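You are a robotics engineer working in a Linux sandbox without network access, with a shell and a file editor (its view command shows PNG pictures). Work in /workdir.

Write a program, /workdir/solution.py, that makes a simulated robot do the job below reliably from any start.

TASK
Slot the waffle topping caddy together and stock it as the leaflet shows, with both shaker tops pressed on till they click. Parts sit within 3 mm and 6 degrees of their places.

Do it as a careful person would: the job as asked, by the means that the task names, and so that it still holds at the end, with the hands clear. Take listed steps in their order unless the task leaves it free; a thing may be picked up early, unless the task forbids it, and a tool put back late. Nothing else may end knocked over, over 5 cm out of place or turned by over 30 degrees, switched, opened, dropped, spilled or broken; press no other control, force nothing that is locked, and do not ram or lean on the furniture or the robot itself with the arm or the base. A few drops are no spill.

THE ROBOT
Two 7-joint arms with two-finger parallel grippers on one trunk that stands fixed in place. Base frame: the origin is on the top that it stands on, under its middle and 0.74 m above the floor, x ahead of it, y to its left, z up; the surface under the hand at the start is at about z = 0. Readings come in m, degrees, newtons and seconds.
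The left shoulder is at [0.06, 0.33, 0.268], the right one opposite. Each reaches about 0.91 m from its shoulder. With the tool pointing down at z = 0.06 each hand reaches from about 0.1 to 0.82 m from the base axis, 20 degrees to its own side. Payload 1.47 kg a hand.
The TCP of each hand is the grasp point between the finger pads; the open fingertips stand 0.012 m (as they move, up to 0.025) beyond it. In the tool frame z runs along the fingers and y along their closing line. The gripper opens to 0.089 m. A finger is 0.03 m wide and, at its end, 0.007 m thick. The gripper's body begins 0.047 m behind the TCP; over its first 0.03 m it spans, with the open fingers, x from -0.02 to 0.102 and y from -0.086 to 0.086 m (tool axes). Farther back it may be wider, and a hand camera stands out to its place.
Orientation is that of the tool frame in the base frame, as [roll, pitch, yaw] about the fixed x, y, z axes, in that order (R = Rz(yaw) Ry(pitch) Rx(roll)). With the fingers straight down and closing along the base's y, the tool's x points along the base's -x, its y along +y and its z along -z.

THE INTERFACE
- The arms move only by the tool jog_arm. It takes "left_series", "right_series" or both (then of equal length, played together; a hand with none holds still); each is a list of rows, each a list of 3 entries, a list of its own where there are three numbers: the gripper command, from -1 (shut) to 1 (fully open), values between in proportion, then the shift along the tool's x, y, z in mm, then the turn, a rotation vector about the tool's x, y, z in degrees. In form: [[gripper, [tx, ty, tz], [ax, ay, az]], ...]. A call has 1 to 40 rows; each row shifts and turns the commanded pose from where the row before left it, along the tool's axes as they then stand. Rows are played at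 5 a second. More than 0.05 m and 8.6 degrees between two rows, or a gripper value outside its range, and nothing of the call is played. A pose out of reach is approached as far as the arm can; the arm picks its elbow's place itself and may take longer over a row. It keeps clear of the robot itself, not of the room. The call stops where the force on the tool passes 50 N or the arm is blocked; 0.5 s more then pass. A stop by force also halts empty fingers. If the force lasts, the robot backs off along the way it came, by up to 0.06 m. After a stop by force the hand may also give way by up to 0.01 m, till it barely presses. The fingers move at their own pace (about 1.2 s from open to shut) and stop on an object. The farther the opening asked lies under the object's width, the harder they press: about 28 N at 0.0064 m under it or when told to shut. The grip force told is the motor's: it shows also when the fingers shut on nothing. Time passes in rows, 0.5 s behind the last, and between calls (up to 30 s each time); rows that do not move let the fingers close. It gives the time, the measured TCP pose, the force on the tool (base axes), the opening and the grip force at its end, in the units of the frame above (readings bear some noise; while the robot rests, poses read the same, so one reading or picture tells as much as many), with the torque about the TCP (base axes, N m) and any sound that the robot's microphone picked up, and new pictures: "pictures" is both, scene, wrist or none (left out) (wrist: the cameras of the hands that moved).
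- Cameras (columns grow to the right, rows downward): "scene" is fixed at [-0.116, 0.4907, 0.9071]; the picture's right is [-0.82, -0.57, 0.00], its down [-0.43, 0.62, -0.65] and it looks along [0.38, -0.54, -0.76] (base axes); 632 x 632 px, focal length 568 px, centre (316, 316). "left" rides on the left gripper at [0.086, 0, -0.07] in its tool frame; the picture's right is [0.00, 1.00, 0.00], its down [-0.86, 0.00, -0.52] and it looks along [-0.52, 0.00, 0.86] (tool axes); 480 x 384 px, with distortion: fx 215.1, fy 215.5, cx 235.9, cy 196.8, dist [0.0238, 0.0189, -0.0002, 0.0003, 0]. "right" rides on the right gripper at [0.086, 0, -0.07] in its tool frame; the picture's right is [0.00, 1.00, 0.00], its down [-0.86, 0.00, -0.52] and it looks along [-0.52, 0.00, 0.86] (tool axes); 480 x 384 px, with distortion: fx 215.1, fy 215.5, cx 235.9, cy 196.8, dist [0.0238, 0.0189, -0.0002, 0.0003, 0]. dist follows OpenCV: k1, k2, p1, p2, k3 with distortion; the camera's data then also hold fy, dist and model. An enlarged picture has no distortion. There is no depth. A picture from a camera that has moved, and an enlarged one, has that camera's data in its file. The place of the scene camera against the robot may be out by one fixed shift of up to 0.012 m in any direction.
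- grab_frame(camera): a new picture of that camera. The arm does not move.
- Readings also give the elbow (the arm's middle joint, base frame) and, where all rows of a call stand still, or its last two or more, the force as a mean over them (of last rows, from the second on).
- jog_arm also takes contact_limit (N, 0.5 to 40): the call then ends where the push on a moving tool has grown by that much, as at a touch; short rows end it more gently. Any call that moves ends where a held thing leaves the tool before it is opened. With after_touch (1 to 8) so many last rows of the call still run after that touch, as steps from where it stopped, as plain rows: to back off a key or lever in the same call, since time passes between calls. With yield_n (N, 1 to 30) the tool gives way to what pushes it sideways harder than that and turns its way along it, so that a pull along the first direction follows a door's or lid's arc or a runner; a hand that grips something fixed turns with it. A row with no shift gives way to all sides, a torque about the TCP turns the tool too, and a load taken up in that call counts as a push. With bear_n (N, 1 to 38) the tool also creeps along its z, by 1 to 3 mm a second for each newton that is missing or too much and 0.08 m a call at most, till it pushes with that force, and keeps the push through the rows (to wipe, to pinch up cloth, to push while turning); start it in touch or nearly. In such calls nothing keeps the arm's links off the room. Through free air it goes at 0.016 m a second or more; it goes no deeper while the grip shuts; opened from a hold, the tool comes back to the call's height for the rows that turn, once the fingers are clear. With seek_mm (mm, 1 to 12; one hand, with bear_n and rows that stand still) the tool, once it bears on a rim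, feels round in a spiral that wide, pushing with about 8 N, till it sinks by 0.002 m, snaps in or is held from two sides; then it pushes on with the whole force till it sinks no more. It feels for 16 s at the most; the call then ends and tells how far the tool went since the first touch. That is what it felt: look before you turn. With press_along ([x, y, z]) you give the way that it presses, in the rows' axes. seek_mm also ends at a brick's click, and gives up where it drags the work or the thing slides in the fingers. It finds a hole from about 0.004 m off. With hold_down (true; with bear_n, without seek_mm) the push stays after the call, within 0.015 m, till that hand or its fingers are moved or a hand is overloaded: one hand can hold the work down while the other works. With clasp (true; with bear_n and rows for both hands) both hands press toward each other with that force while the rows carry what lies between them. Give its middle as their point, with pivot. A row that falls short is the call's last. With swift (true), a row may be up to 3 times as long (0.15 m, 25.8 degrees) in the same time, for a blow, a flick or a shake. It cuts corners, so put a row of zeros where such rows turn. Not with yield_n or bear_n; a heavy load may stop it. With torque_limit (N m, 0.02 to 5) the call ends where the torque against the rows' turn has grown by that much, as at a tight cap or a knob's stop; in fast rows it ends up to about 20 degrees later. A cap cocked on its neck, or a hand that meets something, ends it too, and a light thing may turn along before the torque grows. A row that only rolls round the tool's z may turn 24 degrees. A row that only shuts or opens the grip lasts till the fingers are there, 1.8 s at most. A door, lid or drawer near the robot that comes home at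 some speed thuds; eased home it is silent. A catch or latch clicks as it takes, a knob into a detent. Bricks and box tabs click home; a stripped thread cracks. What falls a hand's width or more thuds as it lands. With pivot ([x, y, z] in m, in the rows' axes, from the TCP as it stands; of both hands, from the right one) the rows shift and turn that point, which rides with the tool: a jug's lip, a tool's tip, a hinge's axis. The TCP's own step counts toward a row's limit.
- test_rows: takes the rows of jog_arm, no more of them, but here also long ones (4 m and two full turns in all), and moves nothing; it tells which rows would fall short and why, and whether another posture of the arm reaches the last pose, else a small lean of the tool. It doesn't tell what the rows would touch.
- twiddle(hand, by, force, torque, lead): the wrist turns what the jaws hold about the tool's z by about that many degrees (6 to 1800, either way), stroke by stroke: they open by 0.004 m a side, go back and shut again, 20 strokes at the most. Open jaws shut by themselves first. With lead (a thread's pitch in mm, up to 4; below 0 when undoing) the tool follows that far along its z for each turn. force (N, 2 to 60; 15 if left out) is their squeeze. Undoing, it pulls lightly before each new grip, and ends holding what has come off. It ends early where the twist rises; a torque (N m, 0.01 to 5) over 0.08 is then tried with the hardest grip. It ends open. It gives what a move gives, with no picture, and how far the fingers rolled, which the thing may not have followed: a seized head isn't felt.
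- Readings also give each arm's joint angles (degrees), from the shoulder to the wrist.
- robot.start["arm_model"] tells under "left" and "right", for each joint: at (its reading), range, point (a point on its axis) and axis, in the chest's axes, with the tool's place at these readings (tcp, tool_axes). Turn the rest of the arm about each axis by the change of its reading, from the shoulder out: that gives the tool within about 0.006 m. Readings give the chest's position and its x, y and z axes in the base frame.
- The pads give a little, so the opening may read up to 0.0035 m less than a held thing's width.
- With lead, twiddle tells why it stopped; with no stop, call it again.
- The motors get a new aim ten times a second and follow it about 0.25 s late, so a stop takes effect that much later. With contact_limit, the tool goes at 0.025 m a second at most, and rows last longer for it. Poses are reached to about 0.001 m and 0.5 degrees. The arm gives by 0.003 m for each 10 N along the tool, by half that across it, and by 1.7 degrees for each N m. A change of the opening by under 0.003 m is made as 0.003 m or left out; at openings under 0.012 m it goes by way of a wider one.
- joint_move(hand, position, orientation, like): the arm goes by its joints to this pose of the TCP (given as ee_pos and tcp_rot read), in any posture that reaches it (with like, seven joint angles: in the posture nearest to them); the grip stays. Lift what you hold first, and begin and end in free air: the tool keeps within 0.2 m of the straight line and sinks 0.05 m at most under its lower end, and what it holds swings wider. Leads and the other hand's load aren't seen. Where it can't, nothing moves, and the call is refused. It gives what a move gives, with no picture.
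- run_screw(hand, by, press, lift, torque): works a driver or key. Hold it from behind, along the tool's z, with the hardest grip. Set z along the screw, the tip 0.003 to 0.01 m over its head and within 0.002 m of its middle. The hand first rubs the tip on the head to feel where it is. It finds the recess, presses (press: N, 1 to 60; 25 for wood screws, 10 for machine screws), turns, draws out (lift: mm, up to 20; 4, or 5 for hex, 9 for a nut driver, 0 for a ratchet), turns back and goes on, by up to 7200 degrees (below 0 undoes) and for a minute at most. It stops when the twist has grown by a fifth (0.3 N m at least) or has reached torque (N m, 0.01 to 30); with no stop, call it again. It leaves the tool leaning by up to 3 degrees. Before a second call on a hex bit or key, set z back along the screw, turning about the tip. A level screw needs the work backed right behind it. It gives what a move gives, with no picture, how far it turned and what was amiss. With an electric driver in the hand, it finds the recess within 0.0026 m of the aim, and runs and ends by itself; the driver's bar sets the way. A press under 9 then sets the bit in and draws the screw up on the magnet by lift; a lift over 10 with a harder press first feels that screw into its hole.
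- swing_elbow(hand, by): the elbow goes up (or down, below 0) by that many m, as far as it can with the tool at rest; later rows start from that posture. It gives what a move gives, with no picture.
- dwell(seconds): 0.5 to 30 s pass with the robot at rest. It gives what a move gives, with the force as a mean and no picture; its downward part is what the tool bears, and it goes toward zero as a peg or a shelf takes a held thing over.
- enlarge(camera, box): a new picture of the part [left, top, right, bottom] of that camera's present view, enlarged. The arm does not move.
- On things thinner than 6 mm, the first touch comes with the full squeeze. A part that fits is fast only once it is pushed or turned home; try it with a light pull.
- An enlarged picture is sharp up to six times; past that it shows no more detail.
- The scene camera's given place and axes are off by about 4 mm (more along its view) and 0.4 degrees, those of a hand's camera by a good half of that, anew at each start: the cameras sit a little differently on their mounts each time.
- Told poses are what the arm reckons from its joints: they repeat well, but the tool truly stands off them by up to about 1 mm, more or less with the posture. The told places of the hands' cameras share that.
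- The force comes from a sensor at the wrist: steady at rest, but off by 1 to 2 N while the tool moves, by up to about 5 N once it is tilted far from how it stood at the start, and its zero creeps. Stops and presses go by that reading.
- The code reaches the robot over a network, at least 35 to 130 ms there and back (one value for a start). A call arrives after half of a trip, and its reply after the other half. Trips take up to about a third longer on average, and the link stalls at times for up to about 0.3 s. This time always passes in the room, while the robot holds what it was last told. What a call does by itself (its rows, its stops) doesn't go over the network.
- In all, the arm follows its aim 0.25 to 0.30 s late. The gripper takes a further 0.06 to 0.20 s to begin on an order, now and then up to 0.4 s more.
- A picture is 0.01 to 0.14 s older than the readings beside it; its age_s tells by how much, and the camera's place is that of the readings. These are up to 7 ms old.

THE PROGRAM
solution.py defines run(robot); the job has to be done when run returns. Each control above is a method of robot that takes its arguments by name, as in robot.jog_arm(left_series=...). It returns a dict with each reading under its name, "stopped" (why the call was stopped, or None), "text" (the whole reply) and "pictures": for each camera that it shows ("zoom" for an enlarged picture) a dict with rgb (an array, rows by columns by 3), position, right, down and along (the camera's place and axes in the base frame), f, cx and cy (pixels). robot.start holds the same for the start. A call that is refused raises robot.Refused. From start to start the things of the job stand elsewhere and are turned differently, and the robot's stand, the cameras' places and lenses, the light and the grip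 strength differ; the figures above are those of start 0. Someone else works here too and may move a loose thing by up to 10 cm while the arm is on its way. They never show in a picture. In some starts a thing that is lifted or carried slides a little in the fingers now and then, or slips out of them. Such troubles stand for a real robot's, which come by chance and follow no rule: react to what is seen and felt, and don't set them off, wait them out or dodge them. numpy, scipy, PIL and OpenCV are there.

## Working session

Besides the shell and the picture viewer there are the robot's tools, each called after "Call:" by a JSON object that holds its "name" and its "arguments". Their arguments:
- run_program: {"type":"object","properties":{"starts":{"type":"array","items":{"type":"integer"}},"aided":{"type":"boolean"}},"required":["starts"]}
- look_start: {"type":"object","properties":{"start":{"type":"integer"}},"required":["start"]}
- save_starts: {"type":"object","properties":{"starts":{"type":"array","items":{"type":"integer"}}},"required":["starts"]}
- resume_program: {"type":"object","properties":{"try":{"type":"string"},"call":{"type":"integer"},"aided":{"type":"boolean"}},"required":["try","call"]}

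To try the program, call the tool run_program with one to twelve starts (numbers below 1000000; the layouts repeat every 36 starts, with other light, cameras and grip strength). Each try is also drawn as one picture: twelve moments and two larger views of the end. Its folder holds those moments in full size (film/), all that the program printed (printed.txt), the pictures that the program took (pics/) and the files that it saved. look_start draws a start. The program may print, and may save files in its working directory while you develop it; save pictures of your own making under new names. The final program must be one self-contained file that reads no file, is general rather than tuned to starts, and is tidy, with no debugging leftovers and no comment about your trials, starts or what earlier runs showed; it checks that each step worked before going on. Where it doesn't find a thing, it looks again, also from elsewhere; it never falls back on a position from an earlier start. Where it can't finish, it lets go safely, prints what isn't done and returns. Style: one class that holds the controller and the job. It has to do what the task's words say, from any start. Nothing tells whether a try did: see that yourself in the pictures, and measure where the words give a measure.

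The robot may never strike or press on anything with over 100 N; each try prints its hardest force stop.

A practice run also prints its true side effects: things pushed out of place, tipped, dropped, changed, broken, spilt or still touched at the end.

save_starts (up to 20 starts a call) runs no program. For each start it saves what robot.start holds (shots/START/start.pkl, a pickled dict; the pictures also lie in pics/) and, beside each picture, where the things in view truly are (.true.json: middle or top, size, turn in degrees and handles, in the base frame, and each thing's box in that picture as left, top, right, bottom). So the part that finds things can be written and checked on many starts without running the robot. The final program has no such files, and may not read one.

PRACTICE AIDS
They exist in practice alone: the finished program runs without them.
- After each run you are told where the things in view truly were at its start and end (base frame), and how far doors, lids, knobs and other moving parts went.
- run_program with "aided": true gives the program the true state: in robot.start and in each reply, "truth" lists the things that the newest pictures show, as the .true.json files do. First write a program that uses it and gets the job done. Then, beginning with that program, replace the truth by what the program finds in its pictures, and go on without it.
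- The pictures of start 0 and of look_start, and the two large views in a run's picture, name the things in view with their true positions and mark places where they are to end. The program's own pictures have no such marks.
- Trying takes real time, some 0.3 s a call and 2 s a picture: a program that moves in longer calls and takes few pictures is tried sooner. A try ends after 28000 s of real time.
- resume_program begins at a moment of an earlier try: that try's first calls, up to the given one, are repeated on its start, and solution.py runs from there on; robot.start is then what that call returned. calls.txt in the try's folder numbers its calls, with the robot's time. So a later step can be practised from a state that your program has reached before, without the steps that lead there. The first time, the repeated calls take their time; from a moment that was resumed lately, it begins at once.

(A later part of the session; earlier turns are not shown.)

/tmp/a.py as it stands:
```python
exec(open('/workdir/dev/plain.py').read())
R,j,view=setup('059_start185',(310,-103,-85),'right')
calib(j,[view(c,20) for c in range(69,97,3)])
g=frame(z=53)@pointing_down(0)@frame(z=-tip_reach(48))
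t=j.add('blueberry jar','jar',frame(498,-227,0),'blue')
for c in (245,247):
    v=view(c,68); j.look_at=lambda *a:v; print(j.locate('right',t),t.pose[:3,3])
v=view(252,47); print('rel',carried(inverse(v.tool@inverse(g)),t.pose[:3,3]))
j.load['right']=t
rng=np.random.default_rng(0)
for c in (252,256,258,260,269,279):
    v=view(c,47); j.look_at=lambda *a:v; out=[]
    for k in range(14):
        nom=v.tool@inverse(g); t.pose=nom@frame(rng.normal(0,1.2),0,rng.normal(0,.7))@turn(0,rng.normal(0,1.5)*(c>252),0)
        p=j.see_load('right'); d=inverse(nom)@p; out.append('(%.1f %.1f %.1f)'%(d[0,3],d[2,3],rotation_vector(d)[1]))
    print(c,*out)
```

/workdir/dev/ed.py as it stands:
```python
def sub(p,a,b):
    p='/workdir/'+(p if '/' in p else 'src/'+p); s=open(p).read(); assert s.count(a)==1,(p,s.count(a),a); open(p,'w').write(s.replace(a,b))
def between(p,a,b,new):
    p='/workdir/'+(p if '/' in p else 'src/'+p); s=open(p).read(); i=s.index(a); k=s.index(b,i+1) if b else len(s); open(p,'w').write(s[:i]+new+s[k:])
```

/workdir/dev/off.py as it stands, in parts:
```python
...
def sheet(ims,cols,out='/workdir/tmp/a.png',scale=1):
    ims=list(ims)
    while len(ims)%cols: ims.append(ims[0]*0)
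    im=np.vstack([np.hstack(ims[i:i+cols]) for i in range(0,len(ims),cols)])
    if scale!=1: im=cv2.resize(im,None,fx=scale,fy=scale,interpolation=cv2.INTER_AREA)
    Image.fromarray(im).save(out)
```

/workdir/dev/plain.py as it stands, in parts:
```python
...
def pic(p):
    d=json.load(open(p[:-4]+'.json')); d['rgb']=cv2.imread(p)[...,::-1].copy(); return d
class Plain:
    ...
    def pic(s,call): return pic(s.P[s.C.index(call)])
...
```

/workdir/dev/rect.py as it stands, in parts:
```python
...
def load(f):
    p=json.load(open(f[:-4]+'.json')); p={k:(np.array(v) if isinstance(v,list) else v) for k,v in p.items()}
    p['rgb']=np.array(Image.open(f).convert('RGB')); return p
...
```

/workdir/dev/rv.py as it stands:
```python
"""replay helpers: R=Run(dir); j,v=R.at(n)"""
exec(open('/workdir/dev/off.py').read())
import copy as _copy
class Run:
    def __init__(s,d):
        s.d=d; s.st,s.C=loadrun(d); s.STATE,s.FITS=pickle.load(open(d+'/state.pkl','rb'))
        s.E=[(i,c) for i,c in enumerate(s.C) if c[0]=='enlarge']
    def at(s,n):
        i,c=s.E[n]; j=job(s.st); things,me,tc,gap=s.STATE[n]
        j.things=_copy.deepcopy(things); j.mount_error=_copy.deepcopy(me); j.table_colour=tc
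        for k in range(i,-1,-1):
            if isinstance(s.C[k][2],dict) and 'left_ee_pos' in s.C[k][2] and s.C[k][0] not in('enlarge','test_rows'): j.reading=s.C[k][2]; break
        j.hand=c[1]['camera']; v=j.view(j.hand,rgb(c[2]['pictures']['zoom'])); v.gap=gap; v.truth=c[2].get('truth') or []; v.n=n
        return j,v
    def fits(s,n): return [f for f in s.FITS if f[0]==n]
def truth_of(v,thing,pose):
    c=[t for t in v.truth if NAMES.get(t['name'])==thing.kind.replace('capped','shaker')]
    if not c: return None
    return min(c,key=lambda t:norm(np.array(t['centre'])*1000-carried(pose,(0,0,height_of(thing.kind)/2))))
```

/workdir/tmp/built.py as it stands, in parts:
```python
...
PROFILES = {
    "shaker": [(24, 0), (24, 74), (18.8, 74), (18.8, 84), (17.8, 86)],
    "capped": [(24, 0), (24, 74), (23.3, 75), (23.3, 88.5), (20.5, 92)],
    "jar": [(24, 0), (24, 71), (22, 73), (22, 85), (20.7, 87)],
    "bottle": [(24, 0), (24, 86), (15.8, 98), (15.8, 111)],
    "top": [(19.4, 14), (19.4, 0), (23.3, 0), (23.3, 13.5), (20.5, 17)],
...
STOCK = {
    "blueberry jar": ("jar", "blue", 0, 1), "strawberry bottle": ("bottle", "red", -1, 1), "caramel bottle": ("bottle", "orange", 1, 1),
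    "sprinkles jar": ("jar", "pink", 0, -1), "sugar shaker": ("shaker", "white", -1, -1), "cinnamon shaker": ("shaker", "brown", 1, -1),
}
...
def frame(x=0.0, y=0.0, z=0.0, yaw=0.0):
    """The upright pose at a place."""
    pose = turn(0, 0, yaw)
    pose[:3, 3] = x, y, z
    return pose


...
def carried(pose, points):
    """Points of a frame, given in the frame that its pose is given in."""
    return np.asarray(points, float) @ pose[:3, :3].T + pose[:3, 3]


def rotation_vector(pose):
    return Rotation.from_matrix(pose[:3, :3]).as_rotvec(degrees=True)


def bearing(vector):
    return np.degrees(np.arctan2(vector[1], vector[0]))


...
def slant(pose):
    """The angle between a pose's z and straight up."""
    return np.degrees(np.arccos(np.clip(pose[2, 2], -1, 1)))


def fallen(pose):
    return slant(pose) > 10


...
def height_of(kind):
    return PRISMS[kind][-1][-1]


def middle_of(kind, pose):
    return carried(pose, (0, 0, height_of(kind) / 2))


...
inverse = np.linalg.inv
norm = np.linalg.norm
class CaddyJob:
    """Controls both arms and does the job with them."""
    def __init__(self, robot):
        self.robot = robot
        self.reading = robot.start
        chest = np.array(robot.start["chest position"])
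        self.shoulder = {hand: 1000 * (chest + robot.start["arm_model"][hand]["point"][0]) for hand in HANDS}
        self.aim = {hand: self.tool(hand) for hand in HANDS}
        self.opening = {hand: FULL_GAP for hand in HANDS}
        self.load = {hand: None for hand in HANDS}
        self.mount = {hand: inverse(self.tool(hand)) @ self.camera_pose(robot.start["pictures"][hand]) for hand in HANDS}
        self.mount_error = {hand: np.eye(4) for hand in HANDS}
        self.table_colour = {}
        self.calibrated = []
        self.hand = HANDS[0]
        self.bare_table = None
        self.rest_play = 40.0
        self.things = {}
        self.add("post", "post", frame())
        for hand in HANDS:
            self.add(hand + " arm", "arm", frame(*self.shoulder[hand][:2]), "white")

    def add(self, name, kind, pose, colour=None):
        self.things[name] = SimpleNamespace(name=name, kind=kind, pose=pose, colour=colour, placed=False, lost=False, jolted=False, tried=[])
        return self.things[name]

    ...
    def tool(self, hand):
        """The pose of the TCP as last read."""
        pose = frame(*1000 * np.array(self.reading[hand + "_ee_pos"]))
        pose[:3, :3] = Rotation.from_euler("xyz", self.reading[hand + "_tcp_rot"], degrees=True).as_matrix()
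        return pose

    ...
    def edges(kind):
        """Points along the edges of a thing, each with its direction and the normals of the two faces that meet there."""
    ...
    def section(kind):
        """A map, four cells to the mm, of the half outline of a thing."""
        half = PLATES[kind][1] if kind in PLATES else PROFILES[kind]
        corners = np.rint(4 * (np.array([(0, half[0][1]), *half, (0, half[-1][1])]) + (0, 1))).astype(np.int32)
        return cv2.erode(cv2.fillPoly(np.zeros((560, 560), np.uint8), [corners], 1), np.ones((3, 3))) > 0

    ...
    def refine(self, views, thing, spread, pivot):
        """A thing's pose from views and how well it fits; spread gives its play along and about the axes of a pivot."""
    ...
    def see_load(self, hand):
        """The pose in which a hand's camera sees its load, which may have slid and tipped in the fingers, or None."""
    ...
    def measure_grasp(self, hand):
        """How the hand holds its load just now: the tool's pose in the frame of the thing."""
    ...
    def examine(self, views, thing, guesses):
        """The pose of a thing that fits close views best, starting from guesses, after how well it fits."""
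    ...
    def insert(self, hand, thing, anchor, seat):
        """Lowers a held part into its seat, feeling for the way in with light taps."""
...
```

View /workdir/tmp/a.png

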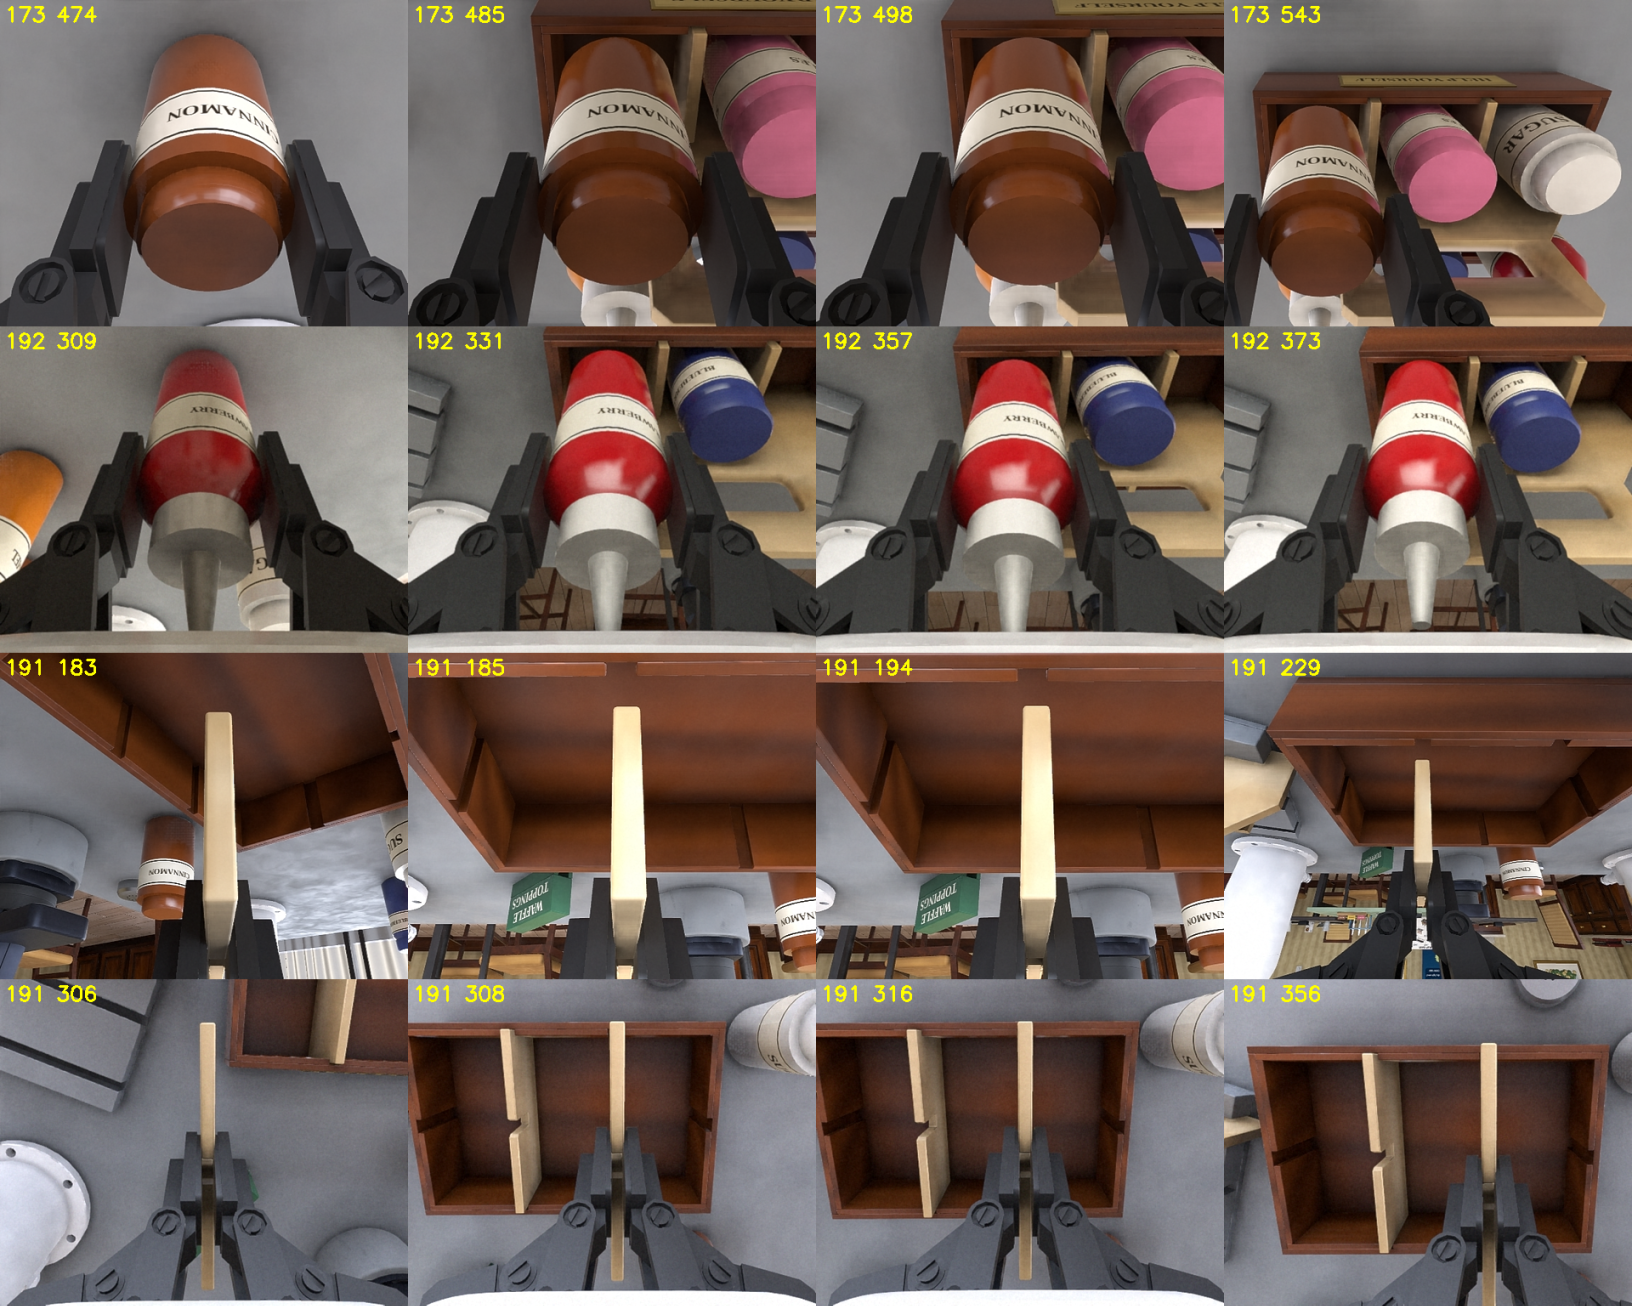

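```bash
cd /workdir; nproc; cp -r src tmp/src_ctx11; cat > dev/held.py <<'E'
"""held.py RUN... : replays the chain of held fits of round things; compares with the truth"""
exec(open('/workdir/dev/rv.py').read())
from multiprocessing import Pool
cv2.setNumThreads(1)
def chains(d):
    R=Run(d); L=[l.split() for l in open(d+'/log.txt')]; out=[]; cur=None
    for l in L:
        if len(l)>1 and l[1]=='CHOOSE': cur=[]; out.append(cur)
        elif len(l)>3 and l[3]=='held' and cur is not None:
            n=int(l[1][1:])
            if n not in cur: cur.append(n)
    return R,[c for c in out if len(c)>1]
def one(d):
    try: R,CH=chains(d)
    except FileNotFoundError: return []
    res=[]
    for ch in CH:
        name=R.fits(ch[0])[0][1]; j,v=R.at(ch[0]); t=j.things[name]
        if t.kind not in('jar','bottle','shaker','capped') or fallen(t.pose): continue
        h=j.hand; j.load[h]=t; j.look_at=lambda *a:v; j.tool=lambda h:v.tool
        rel0=inverse(v.tool)@t.pose; t.distortion=np.eye(4)
        s=j.see_load(h); dist=np.eye(4) if s is None else inverse(t.pose)@s
        T=truth_of(v,t,t.pose)
        if T is None: continue
        c0=carried(inverse(v.tool),np.array(T['centre'])*1000); rel=rel0
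        for n in ch[1:]:
            j,v=R.at(n); t=j.things[name]; j.load[h]=t; j.look_at=lambda *a:v; j.tool=lambda h:v.tool
            t.pose=v.tool@rel; t.distortion=dist
            try: j.measure_grasp(h); ok=1
            except RuntimeError: ok=0
            rel=inverse(v.tool)@t.pose; e=inverse(rel0)@rel; T=truth_of(v,t,t.pose)
            if T is None: continue
            true=(carried(inverse(v.tool),np.array(T['centre'])*1000)-c0)@rel0[:3,:3]; mid=(0,0,height_of(t.kind)/2)
            res.append((d[-12:],name,ch[0],n,ok,true,T['tilt'],carried(e,mid)-mid,e[:3,3],rotation_vector(e)[1],rotation_vector(dist)[1],slant(t.pose)))
            if not ok: break
    return res
if __name__=='__main__':
    D=sorted(sum((glob.glob(f'/workdir/runs/{r}_*') for r in sys.argv[2:]),[]))
    A=sum(Pool(os.cpu_count()).map(one,D,1),[]); pickle.dump(A,open(f'/workdir/tmp/held_{sys.argv[1]}.pkl','wb'))
    still=[a for a in A if norm(a[5])<2]; moved=[a for a in A if norm(a[5])>=2]
    P=np.abs([a[9] for a in still]); F=np.abs([a[8][0] for a in still])
    print(len(still),'still; pitch>1,2,4:',[(P>x).sum() for x in(1,2,4)],'foot>.5,1,2:',[(F>x).sum() for x in(.5,1,2)],'rms',np.sqrt(np.mean(P**2)).round(2),np.sqrt(np.mean(F**2)).round(2),'fail',sum(not a[4] for a in still))
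    for k in STOCK:
        S=[a for a in still if a[1]==k]; print('  ',k,len(S),sum(abs(a[9])>1.5 for a in S),'distortion pitch',np.percentile([a[10] for a in S],[2,16,50,84,98]))
    seen=set()
    for a in moved:
        if (a[0],a[2]) not in seen: print(*a[:5],'true',a[5],a[6],'est',a[7],round(a[9],1),'slant',round(a[11],1))
        seen.add((a[0],a[2]))
E
time OMP_NUM_THREADS=1 python dev/held.py old 038 039 052 053 055
```

```text
2
0 still; pitch>1,2,4: [np.int64(0), np.int64(0), np.int64(0)] foot>.5,1,2: [np.int64(0), np.int64(0), np.int64(0)] rms nan nan fail 0
numpy/_core/fromnumeric.py:3860: RuntimeWarning: Mean of empty slice.
  return _methods._mean(a, axis=axis, dtype=dtype,
numpy/_core/_methods.py:144: RuntimeWarning: invalid value encountered in scalar divide
  ret = ret.dtype.type(ret / rcount)
Traceback (most recent call last):
  File "/workdir/dev/held.py", line 44, in <module>
    S=[a for a in still if a[1]==k]; print('  ',k,len(S),sum(abs(a[9])>1.5 for a in S),'distortion pitch',np.percentile([a[10] for a in S],[2,16,50,84,98]))
                                                                                                          ~~~~~~~~~~~~~^^^^^^^^^^^^^^^^^^^^^^^^^^^^^^^^^^^^
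IndexError: index -1 is out of bounds for axis 0 with size 0

real	0m5.117s
user	0m6.193s
sys	0m0.656s
```

```bash
cd /workdir; ls runs/055_start155; grep -n -A22 "CHOOSE blueberry" runs/055_start155/log.txt | cut -c1-170 | head -40
```

```text
calls.txt
ex.pkl
film
film.png
log.txt
pics
printed.txt
rec.pkl
solution.py
state.pkl
95:446 CHOOSE blueberry jar ('right', 3.9, 240, 'grasp', 0, [299.0, 47.0]) [288.0, -327.0]
96-446  #77 r see blueberry jar q0.46 d [1.6, 1.0, 0.0] [0.0, 0.0, 0.0] err [-0.3, -0.2, 0.5]
97-448  #78 r see blueberry jar q0.45 d [-0.0, -0.0, 0.0] [0.0, 0.0, 0.0] err [-0.2, -0.2, 0.5]
98-458  #79 r see blueberry jar q0.57 d [-0.9, 0.3, 0.7] [-0.0, 1.2, -0.0] err [0.1, -0.1, -0.2]
99-458  #79 r see blueberry jar q0.57 d [-0.9, 0.3, 0.8] [-0.0, 1.3, -0.0] err [0.1, -0.1, -0.2]
100-458  #79 r see blueberry jar q0.36 d [-8.0, 0.2, 1.7] [0.0, 9.3, -0.0] err [-1.0, -0.0, 15.4]
101-460   LOW True [12, 12, 12, 12, 12, 12, 12, 12, 12, 12, 12, 12, 12, 12, 12, 34, 66, 98, 110, 110, 110, 104, 88, 78, 78, 78, 66]
102-465  #80 r see blueberry jar q0.54 d [-0.6, 0.1, 0.1] [-0.0, 1.0, -0.0] err [-0.7, 0.1, 0.0]
103-465  #80 r see blueberry jar q0.51 d [-0.7, 0.1, -1.1] [-0.0, -1.6, -0.0] err [-2.8, 0.1, 1.2]
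104-465  #80 r see blueberry jar q0.38 d [-6.6, 0.1, 3.5] [-0.0, 9.2, -0.0] err [-0.6, 0.0, 13.1]
105-468  #81 r see blueberry jar q0.54 d [-1.2, 0.3, -0.3] [-0.0, -1.3, -0.0] err [-3.3, 0.2, 1.0]
106-468  #81 r see blueberry jar q0.57 d [-1.0, 0.4, 1.0] [-0.0, 1.4, -0.0] err [-1.1, 0.1, -0.3]
107-468  #81 r see blueberry jar q0.37 d [-7.1, 0.3, 4.2] [-0.0, 9.4, 0.0] err [-1.1, 0.2, 13.1]
108-470  #82 r see blueberry jar q0.52 d [-0.6, 0.2, 0.9] [0.0, 1.1, 0.0] err [-2.7, 0.3, 0.9]
109-470  #82 r see blueberry jar q0.55 d [-0.3, 0.3, 2.3] [0.0, 3.9, 0.0] err [-0.4, 0.2, -0.6]
110-470  #82 r see blueberry jar q0.37 d [-6.3, 0.1, 6.2] [0.0, 12.1, 0.0] err [-0.3, 0.4, 12.4]
111-473  #83 r see blueberry jar q0.54 d [-1.4, 0.0, -6.1] [0.0, 1.2, 0.0] err [-3.2, -0.0, 1.6]
112-473  #83 r see blueberry jar q0.54 d [-1.4, 0.0, -6.1] [0.0, 1.2, -0.0] err [-3.2, -0.0, 1.6]
113-473  #83 r see blueberry jar q0.58 d [-0.3, 0.0, 11.5] [0.0, 3.9, 0.0] err [-0.9, -0.1, -0.0]
114-473  #84 r see base q0.86 d [0.2, -1.0, 0.0] [0.0, 0.0, -0.4] err [-0.5, 0.3, 0.0] 0.1
115-478   lower 8.5 3 free foot 49.1
116-481   lower 36.1 8 free foot 13.2
117-485   lower 8.1 5 STOP after 5.1 foot 7.1
```

```bash
cd /workdir; python - <<'E'
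s=open('dev/held.py').read()
s=s.replace("l[3]=='held' and cur is not None:","l[3] in('held','see') and cur is not None and len(R.fits(int(l[1][1:])))>=3:")
open('dev/held.py','w').write(s)
E
time OMP_NUM_THREADS=1 python dev/held.py old 052 053 055
```

```text
676 still; pitch>1,2,4: [np.int64(73), np.int64(68), np.int64(10)] foot>.5,1,2: [np.int64(29), np.int64(14), np.int64(7)] rms 1.06 0.39 fail 0
   blueberry jar 97 27 distortion pitch [-1.52  0.54  0.9   1.15  1.36]
   strawberry bottle 136 0 distortion pitch [-0.15  0.15  0.4   0.56  0.84]
   caramel bottle 90 5 distortion pitch [-0.11  0.14  0.42  0.67  0.82]
   sprinkles jar 132 37 distortion pitch [-1.43  0.5   1.    1.14  1.26]
   sugar shaker 138 1 distortion pitch [-0.34 -0.24 -0.08  0.07  0.59]
   cinnamon shaker 83 0 distortion pitch [-0.34 -0.15 -0.    0.21  0.35]
052_start130 blueberry jar 106 107 1 true [ 1.06  0.38 -4.4 ] 0 est [-0.21  0.03 -4.57] -0.3 slant 0.1
052_start130 strawberry bottle 114 115 1 true [ 12.03  -0.12 -12.02] 0 est [ 12.97   0.03 -11.61] 0.1 slant 0.1
052_start130 cinnamon shaker 171 172 1 true [ 0.12  0.27 -6.22] 0 est [-0.05 -0.15 -5.83] 0.2 slant 0.1
052_start137 blueberry jar 74 75 1 true [-2.09  0.5  -0.53] 0 est [-2.71 -0.08 -2.09] -2.6 slant 2.7
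052_start137 sprinkles jar 104 119 1 true [ 0.61 -1.65 -0.99] 6 est [3.74 0.27 1.91] 5.5 slant 0.9
052_start137 sugar shaker 134 137 1 true [-0.1   1.93 -0.85] 0 est [ 0.06 -0.07  0.02] 0.1 slant 0.2
052_start138 blueberry jar 78 82 1 true [-1.65  1.69  0.22] 0 est [-0.33 -0.33 -0.13] 0.0 slant 0.2
052_start138 strawberry bottle 89 94 1 true [-1.74  1.43  0.34] 0 est [ 0.18 -0.04  0.16] 0.1 slant 0.3
052_start139 blueberry jar 71 72 1 true [-0.25 -0.06 -6.07] 0 est [-0.07  0.05 -5.62] 0.3 slant 0.4
052_start139 cinnamon shaker 121 122 1 true [ -0.01  -0.8  -13.22] 1 est [  0.93   0.11 -13.75] -0.0 slant 0.2
053_start129 sugar shaker 118 121 1 true [ 0.42 -0.76 -5.75] 0 est [-0.06 -0.04 -5.5 ] 0.3 slant 0.5
053_start137 blueberry jar 73 74 1 true [-2.11  0.31  0.14] 0 est [-0.06 -0.03  0.24] 0.2 slant 0.5
053_start137 sugar shaker 124 127 1 true [ 0.98 -1.72 -0.54] 0 est [0.19 0.   0.19] 0.2 slant 0.6
053_start140 blueberry jar 75 80 1 true [ 0.11  0.75 -6.08] 0 est [-0.11  0.02 -5.49] -0.1 slant 0.2
053_start146 strawberry bottle 100 103 1 true [ 1.07 -0.16 -4.  ] 0 est [ 0.59  0.12 -3.52] 0.3 slant 0.4
053_start146 caramel bottle 114 115 1 true [ -2.52   0.35 -13.04] 0 est [ -1.57   0.07 -12.92] 0.4 slant 0.6
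053_start146 sugar shaker 137 138 1 true [ 1.71 -0.62 -1.06] 1 est [0.1  0.13 0.07] 0.1 slant 0.2
053_start146 cinnamon shaker 145 148 1 true [ 0.15 -2.    0.2 ] 0 est [-0.22  0.11 -0.2 ] 0.1 slant 0.0
055_start147 blueberry jar 90 91 1 true [ -1.49  -0.64 -12.37] 1 est [ -1.78   0.59 -11.99] -1.4 slant 1.4
055_start153 cinnamon shaker 119 120 1 true [-2.03  0.76  0.12] 0 est [-0.17  0.02 -0.21] -0.1 slant 0.0
055_start154 cinnamon shaker 115 116 1 true [ 0.83 -0.01 -6.76] 0 est [-0.06  0.13 -7.04] 0.0 slant 0.3
055_start155 blueberry jar 79 83 1 true [ 0.98 -0.   -6.08] 0 est [-2.27 -0.06 -7.91] -2.6 slant 2.7
055_start155 strawberry bottle 89 92 1 true [ 0.45 -1.2  -5.26] 0 est [ 0.16  0.02 -5.67] 0.5 slant 0.3
055_start155 caramel bottle 100 101 1 true [  3.33   0.82 -12.35] 0 est [  2.71   0.03 -12.21] 0.5 slant 0.5
055_start155 cinnamon shaker 131 132 1 true [ 0.69  0.1  -6.56] 0 est [-0.03  0.05 -6.06] 0.2 slant 0.6
055_start156 strawberry bottle 86 88 1 true [-0.86 -0.08 -3.94] 0 est [-0.02  0.01 -3.81] 0.0 slant 0.0
real	1m32.006s
user	2m44.678s
sys	0m9.929s
```

```bash
cd /workdir; python - <<'E'
s=open('dev/held.py').read()
s=s.replace("cv2.setNumThreads(1)\n","cv2.setNumThreads(1)\nexec(os.environ.get('PRE',''))\nKINDS=os.environ.get('KINDS','jar bottle shaker capped').split()\n").replace("('jar','bottle','shaker','capped')"," KINDS").replace("S=[a for a in still if a[1]==k]; print(","S=[a for a in still if a[1]==k]; S and print(")
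open('dev/held.py','w').write(s)
E
export OMP_NUM_THREADS=1 KINDS=jar
echo A; PRE='PROFILES["jar"]=[(24,0),(24,70.6),(23.7,71.3),(22,73),(22,84.6),(21.8,85.3),(20.7,87)]' python dev/held.py a 052 053 055
echo B; PRE='PROFILES["jar"]=[(24,0),(24,70.6),(23.7,71.3),(21.9,73),(22,73),(22,84.6),(21.8,85.3),(20.7,87)]' python dev/held.py b 052 053 055
```

```text
A
229 still; pitch>1,2,4: [np.int64(0), np.int64(0), np.int64(0)] foot>.5,1,2: [np.int64(4), np.int64(0), np.int64(0)] rms 0.14 0.16 fail 0
   blueberry jar 97 0 distortion pitch [0.42 0.6  0.9  1.21 1.42]
   sprinkles jar 132 0 distortion pitch [0.51 0.86 1.02 1.15 1.29]
052_start130 blueberry jar 106 107 1 true [ 1.06  0.38 -4.4 ] 0 est [-0.14  0.12 -4.51] -0.4 slant 0.1
052_start137 blueberry jar 74 75 1 true [-2.09  0.5  -0.53] 0 est [-0.25 -0.09 -0.04] 0.2 slant 0.4
052_start137 sprinkles jar 104 119 1 true [ 0.61 -1.65 -0.99] 6 est [-0.02  0.01  0.1 ] 0.8 slant 5.7
052_start138 blueberry jar 78 82 1 true [-1.65  1.69  0.22] 0 est [-0.23 -0.29 -0.1 ] 0.0 slant 0.2
052_start139 blueberry jar 71 72 1 true [-0.25 -0.06 -6.07] 0 est [-0.09  0.08 -5.63] 0.3 slant 0.4
053_start137 blueberry jar 73 74 1 true [-2.11  0.31  0.14] 0 est [ 0.2  -0.05  0.42] 0.2 slant 0.5
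053_start140 blueberry jar 75 80 1 true [ 0.11  0.75 -6.08] 0 est [-0.19 -0.01 -5.55] -0.1 slant 0.2
055_start147 blueberry jar 90 91 1 true [ -1.49  -0.64 -12.37] 1 est [ -1.06   0.13 -12.63] 0.2 slant 0.2
055_start155 blueberry jar 79 83 1 true [ 0.98 -0.   -6.08] 0 est [ 0.03 -0.08 -6.26] -0.0 slant 0.2
B
229 still; pitch>1,2,4: [np.int64(0), np.int64(0), np.int64(0)] foot>.5,1,2: [np.int64(3), np.int64(0), np.int64(0)] rms 0.13 0.16 fail 0
   blueberry jar 97 0 distortion pitch [0.24 0.65 0.84 1.14 1.37]
   sprinkles jar 132 0 distortion pitch [0.42 0.86 0.97 1.11 1.25]
052_start130 blueberry jar 106 107 1 true [ 1.06  0.38 -4.4 ] 0 est [-0.21  0.09 -4.5 ] -0.4 slant 0.1
052_start137 blueberry jar 74 75 1 true [-2.09  0.5  -0.53] 0 est [-0.12 -0.07  0.24] 0.3 slant 0.4
052_start137 sprinkles jar 104 119 1 true [ 0.61 -1.65 -0.99] 6 est [-0.06  0.    0.05] 0.7 slant 5.7
052_start138 blueberry jar 78 82 1 true [-1.65  1.69  0.22] 0 est [-0.17 -0.28 -0.06] 0.0 slant 0.2
052_start139 blueberry jar 71 72 1 true [-0.25 -0.06 -6.07] 0 est [-0.03  0.07 -5.61] 0.2 slant 0.4
053_start137 blueberry jar 73 74 1 true [-2.11  0.31  0.14] 0 est [ 0.28 -0.07  0.56] 0.3 slant 0.5
053_start140 blueberry jar 75 80 1 true [ 0.11  0.75 -6.08] 0 est [-0.26  0.01 -5.59] -0.2 slant 0.2
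055_start147 blueberry jar 90 91 1 true [ -1.49  -0.64 -12.37] 1 est [ -0.92   0.11 -12.54] 0.2 slant 0.2
055_start155 blueberry jar 79 83 1 true [ 0.98 -0.   -6.08] 0 est [ 0.04 -0.06 -6.26] -0.0 slant 0.2
```

```bash
cd /workdir; cat > dev/stand.py <<'E'
"""stand.py RUN... : refits the single views of standing round things; errors along the tool's x, y"""
exec(open('/workdir/dev/rv.py').read())
from multiprocessing import Pool
cv2.setNumThreads(1)
exec(os.environ.get('PRE',''))
KINDS=os.environ.get('KINDS','jar bottle shaker capped').split()
def one(d):
    R=Run(d); out=[]
    for n,name,p0,spread,pivot,p,q in R.FITS:
        if name not in STOCK or STOCK[name][0] not in KINDS or len(R.fits(n))>1 or fallen(p0): continue
        j,v=R.at(n); t=j.things[name]; t.pose=p0; p2,q2=j.refine([v],t,spread,pivot); T=truth_of(v,t,p2)
        if T is None: continue
        e=(carried(p2,(0,0,43))-np.array(T['centre'])*1000)@frame(yaw=bearing(v.tool[:,0]))[:3,:3]
        out.append((name,'far' if spread[0]==14 else 'pick' if spread[0]==10 else 'check',e[0],e[1],q2,d[-12:],n))
    return out
D=sorted(sum((glob.glob(f'/workdir/runs/{r}_*') for r in sys.argv[1:]),[]))
A=sum(Pool(2).map(one,D,1),[])
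for k in STOCK:
    for w in('far','pick','check'):
        S=np.array([a[2:5] for a in A if a[:2]==(k,w)])
        if len(S):
            g=norm(S[:,:2],axis=1)<(9 if w=='far' else 4); print(' ',k,w,g.sum(),'mean',S[g,:2].mean(0),'std',S[g,:2].std(0),'q',np.percentile(S[g,2],[0,10,50]),'wrong',np.sort(S[~g,2]))
E
export OMP_NUM_THREADS=1 KINDS=jar
echo old; python dev/stand.py 052 053 055
for P in '(22,73),(22,84.6),(21.8,85.3),(20.7,87)' '(21.9,73),(22,73),(22,84.6),(21.8,85.3),(20.7,87)' '(22,73),(22,85),(21.2,87)' '(21.9,73),(22,73),(22,85),(21.2,87)'; do echo $P; export PRE="PROFILES['jar']=[(24,0),(24,70.6),(23.7,71.3),$P]"; python dev/stand.py 052 053 055; python dev/held.py c 052 053 055 | head -3; done
```

```text
old
  blueberry jar far 36 mean [ 1.01 -0.4 ] std [1.86 2.29] q [0.37 0.4  0.44] wrong []
  blueberry jar pick 66 mean [-0.58  0.29] std [0.72 0.66] q [0.38 0.41 0.45] wrong [0.03 0.07]
  blueberry jar check 32 mean [-0.21  0.11] std [0.58 0.4 ] q [0.42 0.43 0.45] wrong []
  sprinkles jar far 36 mean [0.15 0.16] std [1.74 2.19] q [0.42 0.43 0.47] wrong []
  sprinkles jar pick 66 mean [-0.47  0.07] std [0.43 0.47] q [0.42 0.44 0.46] wrong [0.02 0.05 0.06]
  sprinkles jar check 32 mean [-0.35 -0.  ] std [0.46 0.32] q [0.38 0.39 0.42] wrong []
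(22,73),(22,84.6),(21.8,85.3),(20.7,87)
  blueberry jar far 36 mean [ 0.84 -0.4 ] std [1.76 2.29] q [0.44 0.46 0.52] wrong []
  blueberry jar pick 66 mean [-0.64  0.29] std [0.75 0.65] q [0.46 0.51 0.55] wrong [0.04 0.08]
  blueberry jar check 32 mean [-0.24  0.11] std [0.59 0.41] q [0.52 0.53 0.56] wrong []
  sprinkles jar far 36 mean [0.13 0.16] std [1.68 2.18] q [0.54 0.55 0.59] wrong []
  sprinkles jar pick 66 mean [-0.49  0.08] std [0.43 0.48] q [0.52 0.54 0.58] wrong [0.02 0.05 0.06]
  sprinkles jar check 32 mean [-0.39 -0.01] std [0.46 0.33] q [0.47 0.48 0.52] wrong []
229 still; pitch>1,2,4: [np.int64(0), np.int64(0), np.int64(0)] foot>.5,1,2: [np.int64(4), np.int64(0), np.int64(0)] rms 0.14 0.16 fail 0
   blueberry jar 97 0 distortion pitch [0.42 0.6  0.9  1.21 1.42]
   sprinkles jar 132 0 distortion pitch [0.51 0.86 1.02 1.15 1.29]
(21.9,73),(22,73),(22,84.6),(21.8,85.3),(20.7,87)
  blueberry jar far 36 mean [ 1.23 -0.41] std [1.58 2.29] q [0.42 0.47 0.5 ] wrong []
  blueberry jar pick 66 mean [-0.55  0.29] std [0.7  0.65] q [0.43 0.47 0.51] wrong [0.03 0.07]
  blueberry jar check 32 mean [-0.21  0.11] std [0.59 0.41] q [0.48 0.49 0.52] wrong []
  sprinkles jar far 36 mean [0.29 0.16] std [1.68 2.18] q [0.47 0.49 0.53] wrong []
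  sprinkles jar pick 66 mean [-0.4   0.08] std [0.42 0.48] q [0.47 0.49 0.52] wrong [0.02 0.05 0.06]
  sprinkles jar check 32 mean [-0.29 -0.02] std [0.44 0.32] q [0.44 0.46 0.49] wrong []
229 still; pitch>1,2,4: [np.int64(0), np.int64(0), np.int64(0)] foot>.5,1,2: [np.int64(3), np.int64(0), np.int64(0)] rms 0.13 0.16 fail 0
   blueberry jar 97 0 distortion pitch [0.24 0.65 0.84 1.14 1.37]
   sprinkles jar 132 0 distortion pitch [0.42 0.86 0.97 1.11 1.25]
(22,73),(22,85),(21.2,87)
  blueberry jar far 36 mean [-0.12 -0.38] std [1.81 2.32] q [0.45 0.49 0.56] wrong []
  blueberry jar pick 66 mean [-0.45  0.3 ] std [0.66 0.65] q [0.51 0.54 0.58] wrong [0.04 0.07]
  blueberry jar check 32 mean [-0.26  0.15] std [0.59 0.4 ] q [0.57 0.58 0.6 ] wrong []
  sprinkles jar far 36 mean [-0.04  0.14] std [1.7  2.18] q [0.56 0.6  0.63] wrong []
  sprinkles jar pick 66 mean [-0.31  0.08] std [0.4  0.44] q [0.55 0.57 0.61] wrong [0.02 0.05 0.05]
  sprinkles jar check 32 mean [-0.28  0.02] std [0.45 0.32] q [0.52 0.54 0.58] wrong []
229 still; pitch>1,2,4: [np.int64(0), np.int64(0), np.int64(0)] foot>.5,1,2: [np.int64(8), np.int64(0), np.int64(0)] rms 0.17 0.21 fail 0
   blueberry jar 97 0 distortion pitch [-0.07 -0.02  0.15  0.37  0.52]
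   sprinkles jar 132 0 distortion pitch [0.02 0.12 0.24 0.34 0.89]
(21.9,73),(22,73),(22,85),(21.2,87)
  blueberry jar far 36 mean [ 0.02 -0.38] std [1.71 2.32] q [0.4  0.47 0.53] wrong []
  blueberry jar pick 66 mean [-0.42  0.3 ] std [0.67 0.64] q [0.48 0.5  0.54] wrong [0.03 0.08]
  blueberry jar check 32 mean [-0.23  0.15] std [0.6 0.4] q [0.51 0.52 0.55] wrong []
  sprinkles jar far 36 mean [0.02 0.14] std [1.67 2.18] q [0.51 0.53 0.57] wrong []
  sprinkles jar pick 66 mean [-0.26  0.08] std [0.4  0.44] q [0.5  0.52 0.56] wrong [0.02 0.04 0.06]
  sprinkles jar check 32 mean [-0.25  0.02] std [0.45 0.31] q [0.5  0.52 0.54] wrong []
229 still; pitch>1,2,4: [np.int64(1), np.int64(0), np.int64(0)] foot>.5,1,2: [np.int64(7), np.int64(0), np.int64(0)] rms 0.18 0.21 fail 0
   blueberry jar 97 0 distortion pitch [-0.08 -0.05  0.17  0.38  0.53]
   sprinkles jar 132 0 distortion pitch [-0.1   0.15  0.29  0.38  0.78]
```

```bash
cd /workdir; cat > dev/exj.py <<'E'
exec(open('/workdir/dev/rv.py').read())
from multiprocessing import Pool
cv2.setNumThreads(1)
OLD=[(24, 0), (24, 71), (22, 73), (22, 85), (20.7, 87)]; NEW=[(24,0),(24,70.6),(23.7,71.3),(22,73),(22,85),(21.2,87)]
def one(d):
    out=[]
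    try:
        EX=pickle.load(open(d+'/ex.pkl','rb')); EX=EX[0] if isinstance(EX,tuple) else EX
        EX=[e for e in EX if 'jar' in e[1] and len(e[0])>1]
        if not EX: return []
        R=Run(d)
    except Exception as e: return []
    for ns,name,guesses,s,p in EX[:2]:
        V=[R.at(n) for n in ns]; j=V[-1][0]; V=[v for _,v in V]; t=j.things[name]; row=[d[-12:],name[:4],ns[0]]
        for prof in (OLD,NEW):
            PROFILES['jar']=prof; CaddyJob.edges.cache_clear(); CaddyJob.section.cache_clear()
            s2,p2=j.examine(V,t,guesses); T=[x for v in V for x in v.truth if x['name']==name]
            row+=['| %.2f sl %3.0f'%(s2,slant(p2))]+(['err %.1f true %s'%(norm(middle_of('jar',p2)-np.array(T[-1]['centre'])*1000),T[-1]['tilt'])] if T else [])
        out.append(row)
    return out
for rows in Pool(2).imap(one,sorted(glob.glob('/workdir/runs/0[345]*'))):
    for r in rows: print(*r,flush=True)
E
OMP_NUM_THREADS=1 timeout 560 python dev/exj.py
python - <<'E'
import sys; sys.path.insert(0,'/workdir/dev')
from ed import *
import glob
f=[x for x in glob.glob('/workdir/src/00*')][0]
s=open(f).read(); a='"jar": [(24, 0), (24, 71), (22, 73), (22, 85), (20.7, 87)],'; assert a in s
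open(f,'w').write(s.replace(a,'"jar": [(24, 0), (24, 70.6), (23.7, 71.3), (22, 73), (22, 85), (21.2, 87)],'))
E
```

```text
/030_start73 spri 101 | 0.46 sl   0 err 0.9 true 0 | 0.60 sl   0 err 0.7 true 0
/030_start76 blue 97 | 0.35 sl  90 err 0.8 true 90 | 0.46 sl  90 err 0.7 true 90
/030_start76 blue 115 | 0.36 sl  90 err 0.6 true 90 | 0.43 sl  90 err 0.3 true 90
/030_start78 spri 108 | 0.48 sl   0 err 1.3 true 0 | 0.64 sl   0 err 1.3 true 0
/031_start40 blue 66 | 0.40 sl  88 err 2.2 true 90 | 0.49 sl  90 err 1.3 true 90
/031_start41 blue 64 | 0.37 sl  90 err 2.8 true 90 | 0.44 sl  90 err 2.1 true 90
/031_start44 spri 65 | 0.47 sl  90 err 0.9 true 90 | 0.55 sl  90 err 0.7 true 90
/031_start44 spri 78 | 0.48 sl  90 err 0.5 true 90 | 0.61 sl  90 err 0.6 true 90
/032_start40 blue 125 | 0.37 sl  90 err 3.8 true 90 | 0.44 sl  90 err 1.9 true 90
/032_start41 blue 64 | 0.34 sl  90 err 1.5 true 90 | 0.38 sl  90 err 1.2 true 90
/033_start45 spri 67 | 0.41 sl  90 err 1.7 true 90 | 0.52 sl  90 err 1.3 true 90
/033_start46 blue 63 | 0.44 sl   0 err 1.3 true 0 | 0.51 sl   0 err 1.4 true 0
/033_start46 blue 79 | 0.38 sl  90 err 1.0 true 90 | 0.48 sl  90 err 1.5 true 90
038_start100 blue 79 | 0.37 sl   0 err 0.8 true 0 | 0.48 sl   0 err 0.9 true 0
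/038_start98 spri 103 | 0.37 sl   0 err 0.9 true 0 | 0.48 sl   0 err 0.9 true 0
039_start112 blue 79 | 0.38 sl   0 err 1.0 true 0 | 0.53 sl   0 err 0.7 true 0
039_start112 blue 92 | 0.40 sl   0 err 0.7 true 0 | 0.52 sl   0 err 0.7 true 0
040_start114 spri 185 | 0.49 sl  90 err 1.5 true 90 | 0.56 sl  90 err 1.1 true 90
040_start115 spri 113 | 0.38 sl  90 err 2.9 true 90 | 0.41 sl  90 err 3.6 true 90
040_start117 spri 105 | 0.33 sl  12 err 0.3 true 12 | 0.40 sl  13 err 0.7 true 12
040_start119 spri 139 | 0.30 sl  33 err 2.9 true 33 | 0.33 sl  34 err 0.8 true 33
041_start114 spri 119 | 0.49 sl  90 err 0.7 true 90 | 0.61 sl  90 err 0.3 true 90
041_start114 spri 133 | 0.43 sl  90 err 1.5 true 90 | 0.54 sl  90 err 1.6 true 90
041_start117 spri 105 | 0.40 sl  90 err 1.5 true 90 | 0.46 sl  90 err 1.2 true 90
042_start125 spri 149 | 0.42 sl   0 err 0.6 true 0 | 0.55 sl   0 err 0.3 true 0
042_start126 blue 80 | 0.28 sl   0 err 0.8 true 0 | 0.35 sl   0 err 0.7 true 0
042_start126 spri 123 | 0.27 sl  45 err 0.9 true 46 | 0.33 sl  46 err 0.7 true 46
042_start127 spri 165 | 0.51 sl  90 err 0.1 true 90 | 0.63 sl  90 err 0.3 true 90
052_start133 spri 113 | 0.36 sl   0 err 1.1 true 0 | 0.45 sl   0 err 1.1 true 0
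053_start137 spri 107 | 0.31 sl   0 err 0.8 true 0 | 0.40 sl   0 err 1.1 true 0
053_start143 spri 108 | 0.32 sl   0 err 1.8 true 0 | 0.39 sl   0 err 1.7 true 0
053_start146 blue 84 | 0.38 sl   0 err 0.7 true 0 | 0.47 sl   0 err 0.8 true 0
055_start150 blue 77 | 0.37 sl   0 err 0.6 true 0 | 0.46 sl   0 err 0.8 true 0
```

```bash
cd /workdir; python /tmp/a.py
```

```text
cal 0.8159794224442155 [-0.58 -0.15  1.03] [-0.03  0.81 -0.63]
True [ 497.82 -226.48    0.  ]
True [ 497.73 -226.46    0.  ]
rel [ 0.16 -0.12  0.53]
252 (-1.5 -0.8 -0.1) (-1.5 -0.7 -0.1) (-1.5 -0.7 -0.1) (-1.6 -0.8 -0.1) (-1.5 -0.7 -0.1) (-1.5 -0.8 -0.1) (-1.5 -0.7 -0.1) (-1.5 -0.7 -0.1) (-1.5 -0.8 -0.1) (-1.5 -0.7 -0.1) (-1.5 -0.7 -0.1) (-1.5 -0.8 -0.1) (-1.5 -0.7 -0.1) (-1.5 -0.7 -0.1)
256 (-1.6 -0.7 0.0) (-1.7 -0.7 0.1) (-1.6 -0.7 0.0) (-1.7 -0.7 0.0) (-1.6 -0.7 0.0) (-1.6 -0.8 -0.0) (-1.7 -0.7 0.1) (-1.6 -0.7 0.0) (-1.6 -0.7 0.0) (-1.6 -0.7 0.0) (-1.7 -0.7 0.1) (-1.7 -0.7 0.0) (-1.6 -0.7 0.0) (-1.6 -0.8 -0.0)
258 (-1.2 -0.5 -0.0) (-0.7 1.6 0.8) (-1.2 -0.4 -0.1) (-0.9 0.8 0.5) (-1.2 -0.5 -0.1) (-0.9 0.8 0.5) (-1.0 0.5 0.4) (-1.2 -0.4 -0.0) (-1.2 -0.5 -0.1) (-0.9 0.7 0.4) (-0.9 0.8 0.5) (-0.9 0.9 0.5) (-1.2 -0.4 -0.0) (-1.2 -0.5 -0.1)
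260 (-1.2 -0.4 -0.0) (-1.2 -0.3 0.0) (-1.2 -0.4 -0.0) (-1.2 -0.2 0.1) (-1.2 -0.4 0.0) (-1.2 -0.4 0.0) (-1.1 -0.4 -0.1) (-1.2 -0.2 0.1) (-1.2 -0.4 -0.0) (-1.2 -0.4 -0.1) (-1.2 -0.4 -0.0) (-1.2 -0.4 -0.0) (-1.2 -0.2 0.1) (-1.2 -0.4 -0.0)
269 (-1.2 0.1 0.3) (-1.4 -0.3 0.1) (-1.4 -0.5 0.0) (-1.4 -0.5 0.1) (-1.4 -0.4 0.1) (-1.4 -0.4 0.1) (-1.3 -0.3 0.1) (-1.4 -0.5 0.0) (-1.4 -0.5 0.1) (-1.4 -0.5 0.0) (-1.4 -0.5 0.0) (-1.3 -0.2 0.2) (-1.4 -0.5 0.1) (-1.3 -0.2 0.2)
279 (-1.8 -0.4 0.5) (-1.6 0.1 0.7) (-1.8 -0.4 0.5) (-1.8 -0.4 0.5) (-1.8 -0.4 0.5) (-1.8 -0.4 0.5) (-1.8 -0.4 0.5) (-1.6 0.4 0.9) (-1.8 -0.5 0.5) (-1.8 -0.5 0.5) (-1.6 0.2 0.8) (-1.8 -0.4 0.5) (-1.8 -0.4 0.5) (-1.8 -0.4 0.5)
```

```bash
cd /workdir; for r in 058_start176 058_start178 059_start183 058_start171; do echo $r; grep dwell runs/$r/calls.txt | awk '{printf "%s(%s) ", $1,$2}'; echo; done
```

```text
058_start176
149(241.5) 181(287.7) 220(353.9) 256(404.2) 300(472.1) 332(519.0) 368(571.8) 405(631.3) 413(646.2) 441(682.2) 482(750.8) 514(800.2) 559(862.1) 610(944.6) 
058_start178
103(160.3) 128(201.3) 156(244.3) 184(289.6) 216(338.5) 250(384.2) 283(431.0) 323(491.5) 331(506.6) 360(545.7) 396(600.6) 436(659.0) 468(711.4) 510(777.2) 550(832.0) 
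059_start183
146(227.5) 206(310.8) 240(362.7) 273(410.8) 303(450.6) 340(506.8) 379(564.1) 417(616.2) 453(668.9) 486(723.2) 543(796.4) 557(815.3) 575(845.5) 603(885.1) 647(947.9) 
058_start171
142(211.7) 169(250.6) 197(286.9) 231(338.5) 270(397.1) 308(449.3) 359(522.1) 390(566.4) 421(610.6) 458(670.1) 496(724.1) 529(774.1) 568(828.0) 617(901.1) 
```

```bash
cd /workdir; python - <<'E'
exec(open('/workdir/dev/plain.py').read())
ims=[]
for n,cs in (('058_start176',(406,412)),('058_start178',(324,330)),('059_start183',(538,544,558,576)),('059_start183',(581,596,)),('058_start171',(344,360))):
    R=Plain(n)
    for c in cs:
        c=min(R.C,key=lambda x:abs(x-c)); p=R.pic(c); im=p['rgb']; cv2.putText(im,f'{n[-3:]} {c}',(5,25),0,.8,(255,255,0),2); ims.append(im); print(n,c,np.array(p['position'])*1000,p['along'])
sheet(ims,4,scale=.8)
E
sed -n 403,420p runs/058_start176/calls.txt; sed -n 321,338p runs/058_start178/calls.txt
```

```text
058_start176 406 [ 445.6 -545.8  205.9] [-0.4473, 0.2543, -0.8575]
058_start176 417 [ 502.8 -331.9  441. ] [-0.5183, 0.0006, -0.8552]
058_start178 324 [ 480.7 -922.2  206.3] [-0.2628, 0.445, -0.8562]
058_start178 335 [ 487.1 -660.4  464.4] [-0.1794, 0.1357, -0.9744]
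059_start183 542 [160.8 168.4 218.6] [0.5149, -0.0157, -0.8571]
059_start183 544 [160.8 168.4 218.8] [0.5151, -0.0159, -0.857]
059_start183 558 [161.  168.  218.7] [0.5168, -0.0068, -0.8561]
059_start183 576 [159.4 167.8 218.9] [0.5178, -0.0089, -0.8554]
059_start183 581 [159.9 167.6 158.9] [0.5143, -0.015, -0.8575]
059_start183 595 [158.2 168.6 220.3] [0.5062, -0.0152, -0.8623]
058_start171 343 [381.2 237.7 265.7] [-0.465, -0.0408, -0.8844]
058_start171 360 [391.4 239.2 256.2] [-0.5146, -0.0514, -0.8559]
403 629.1 s jog_arm
404 629.2 s enlarge
405 631.3 s dwell
406 631.4 s enlarge
407 632.5 s jog_arm
408 634.0 s jog_arm
409 636.4 s jog_arm
410 638.3 s jog_arm
411 639.3 s jog_arm
412 642.6 s jog_arm
413 646.2 s dwell
414 647.2 s jog_arm
415 649.0 s jog_arm
416 650.5 s joint_move
417 650.6 s enlarge
418 652.7 s joint_move
419 652.8 s enlarge
420 654.1 s joint_move
321 489.3 s jog_arm
322 489.4 s enlarge
323 491.5 s dwell
324 491.6 s enlarge
325 492.8 s jog_arm
326 494.2 s jog_arm
327 496.7 s jog_arm
328 498.5 s jog_arm
329 499.8 s jog_arm
330 503.0 s jog_arm
331 506.6 s dwell
332 507.7 s jog_arm
333 509.5 s jog_arm
334 511.3 s joint_move
335 511.4 s enlarge
336 512.5 s joint_move
337 512.6 s enlarge
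338 514.3 s joint_move
```

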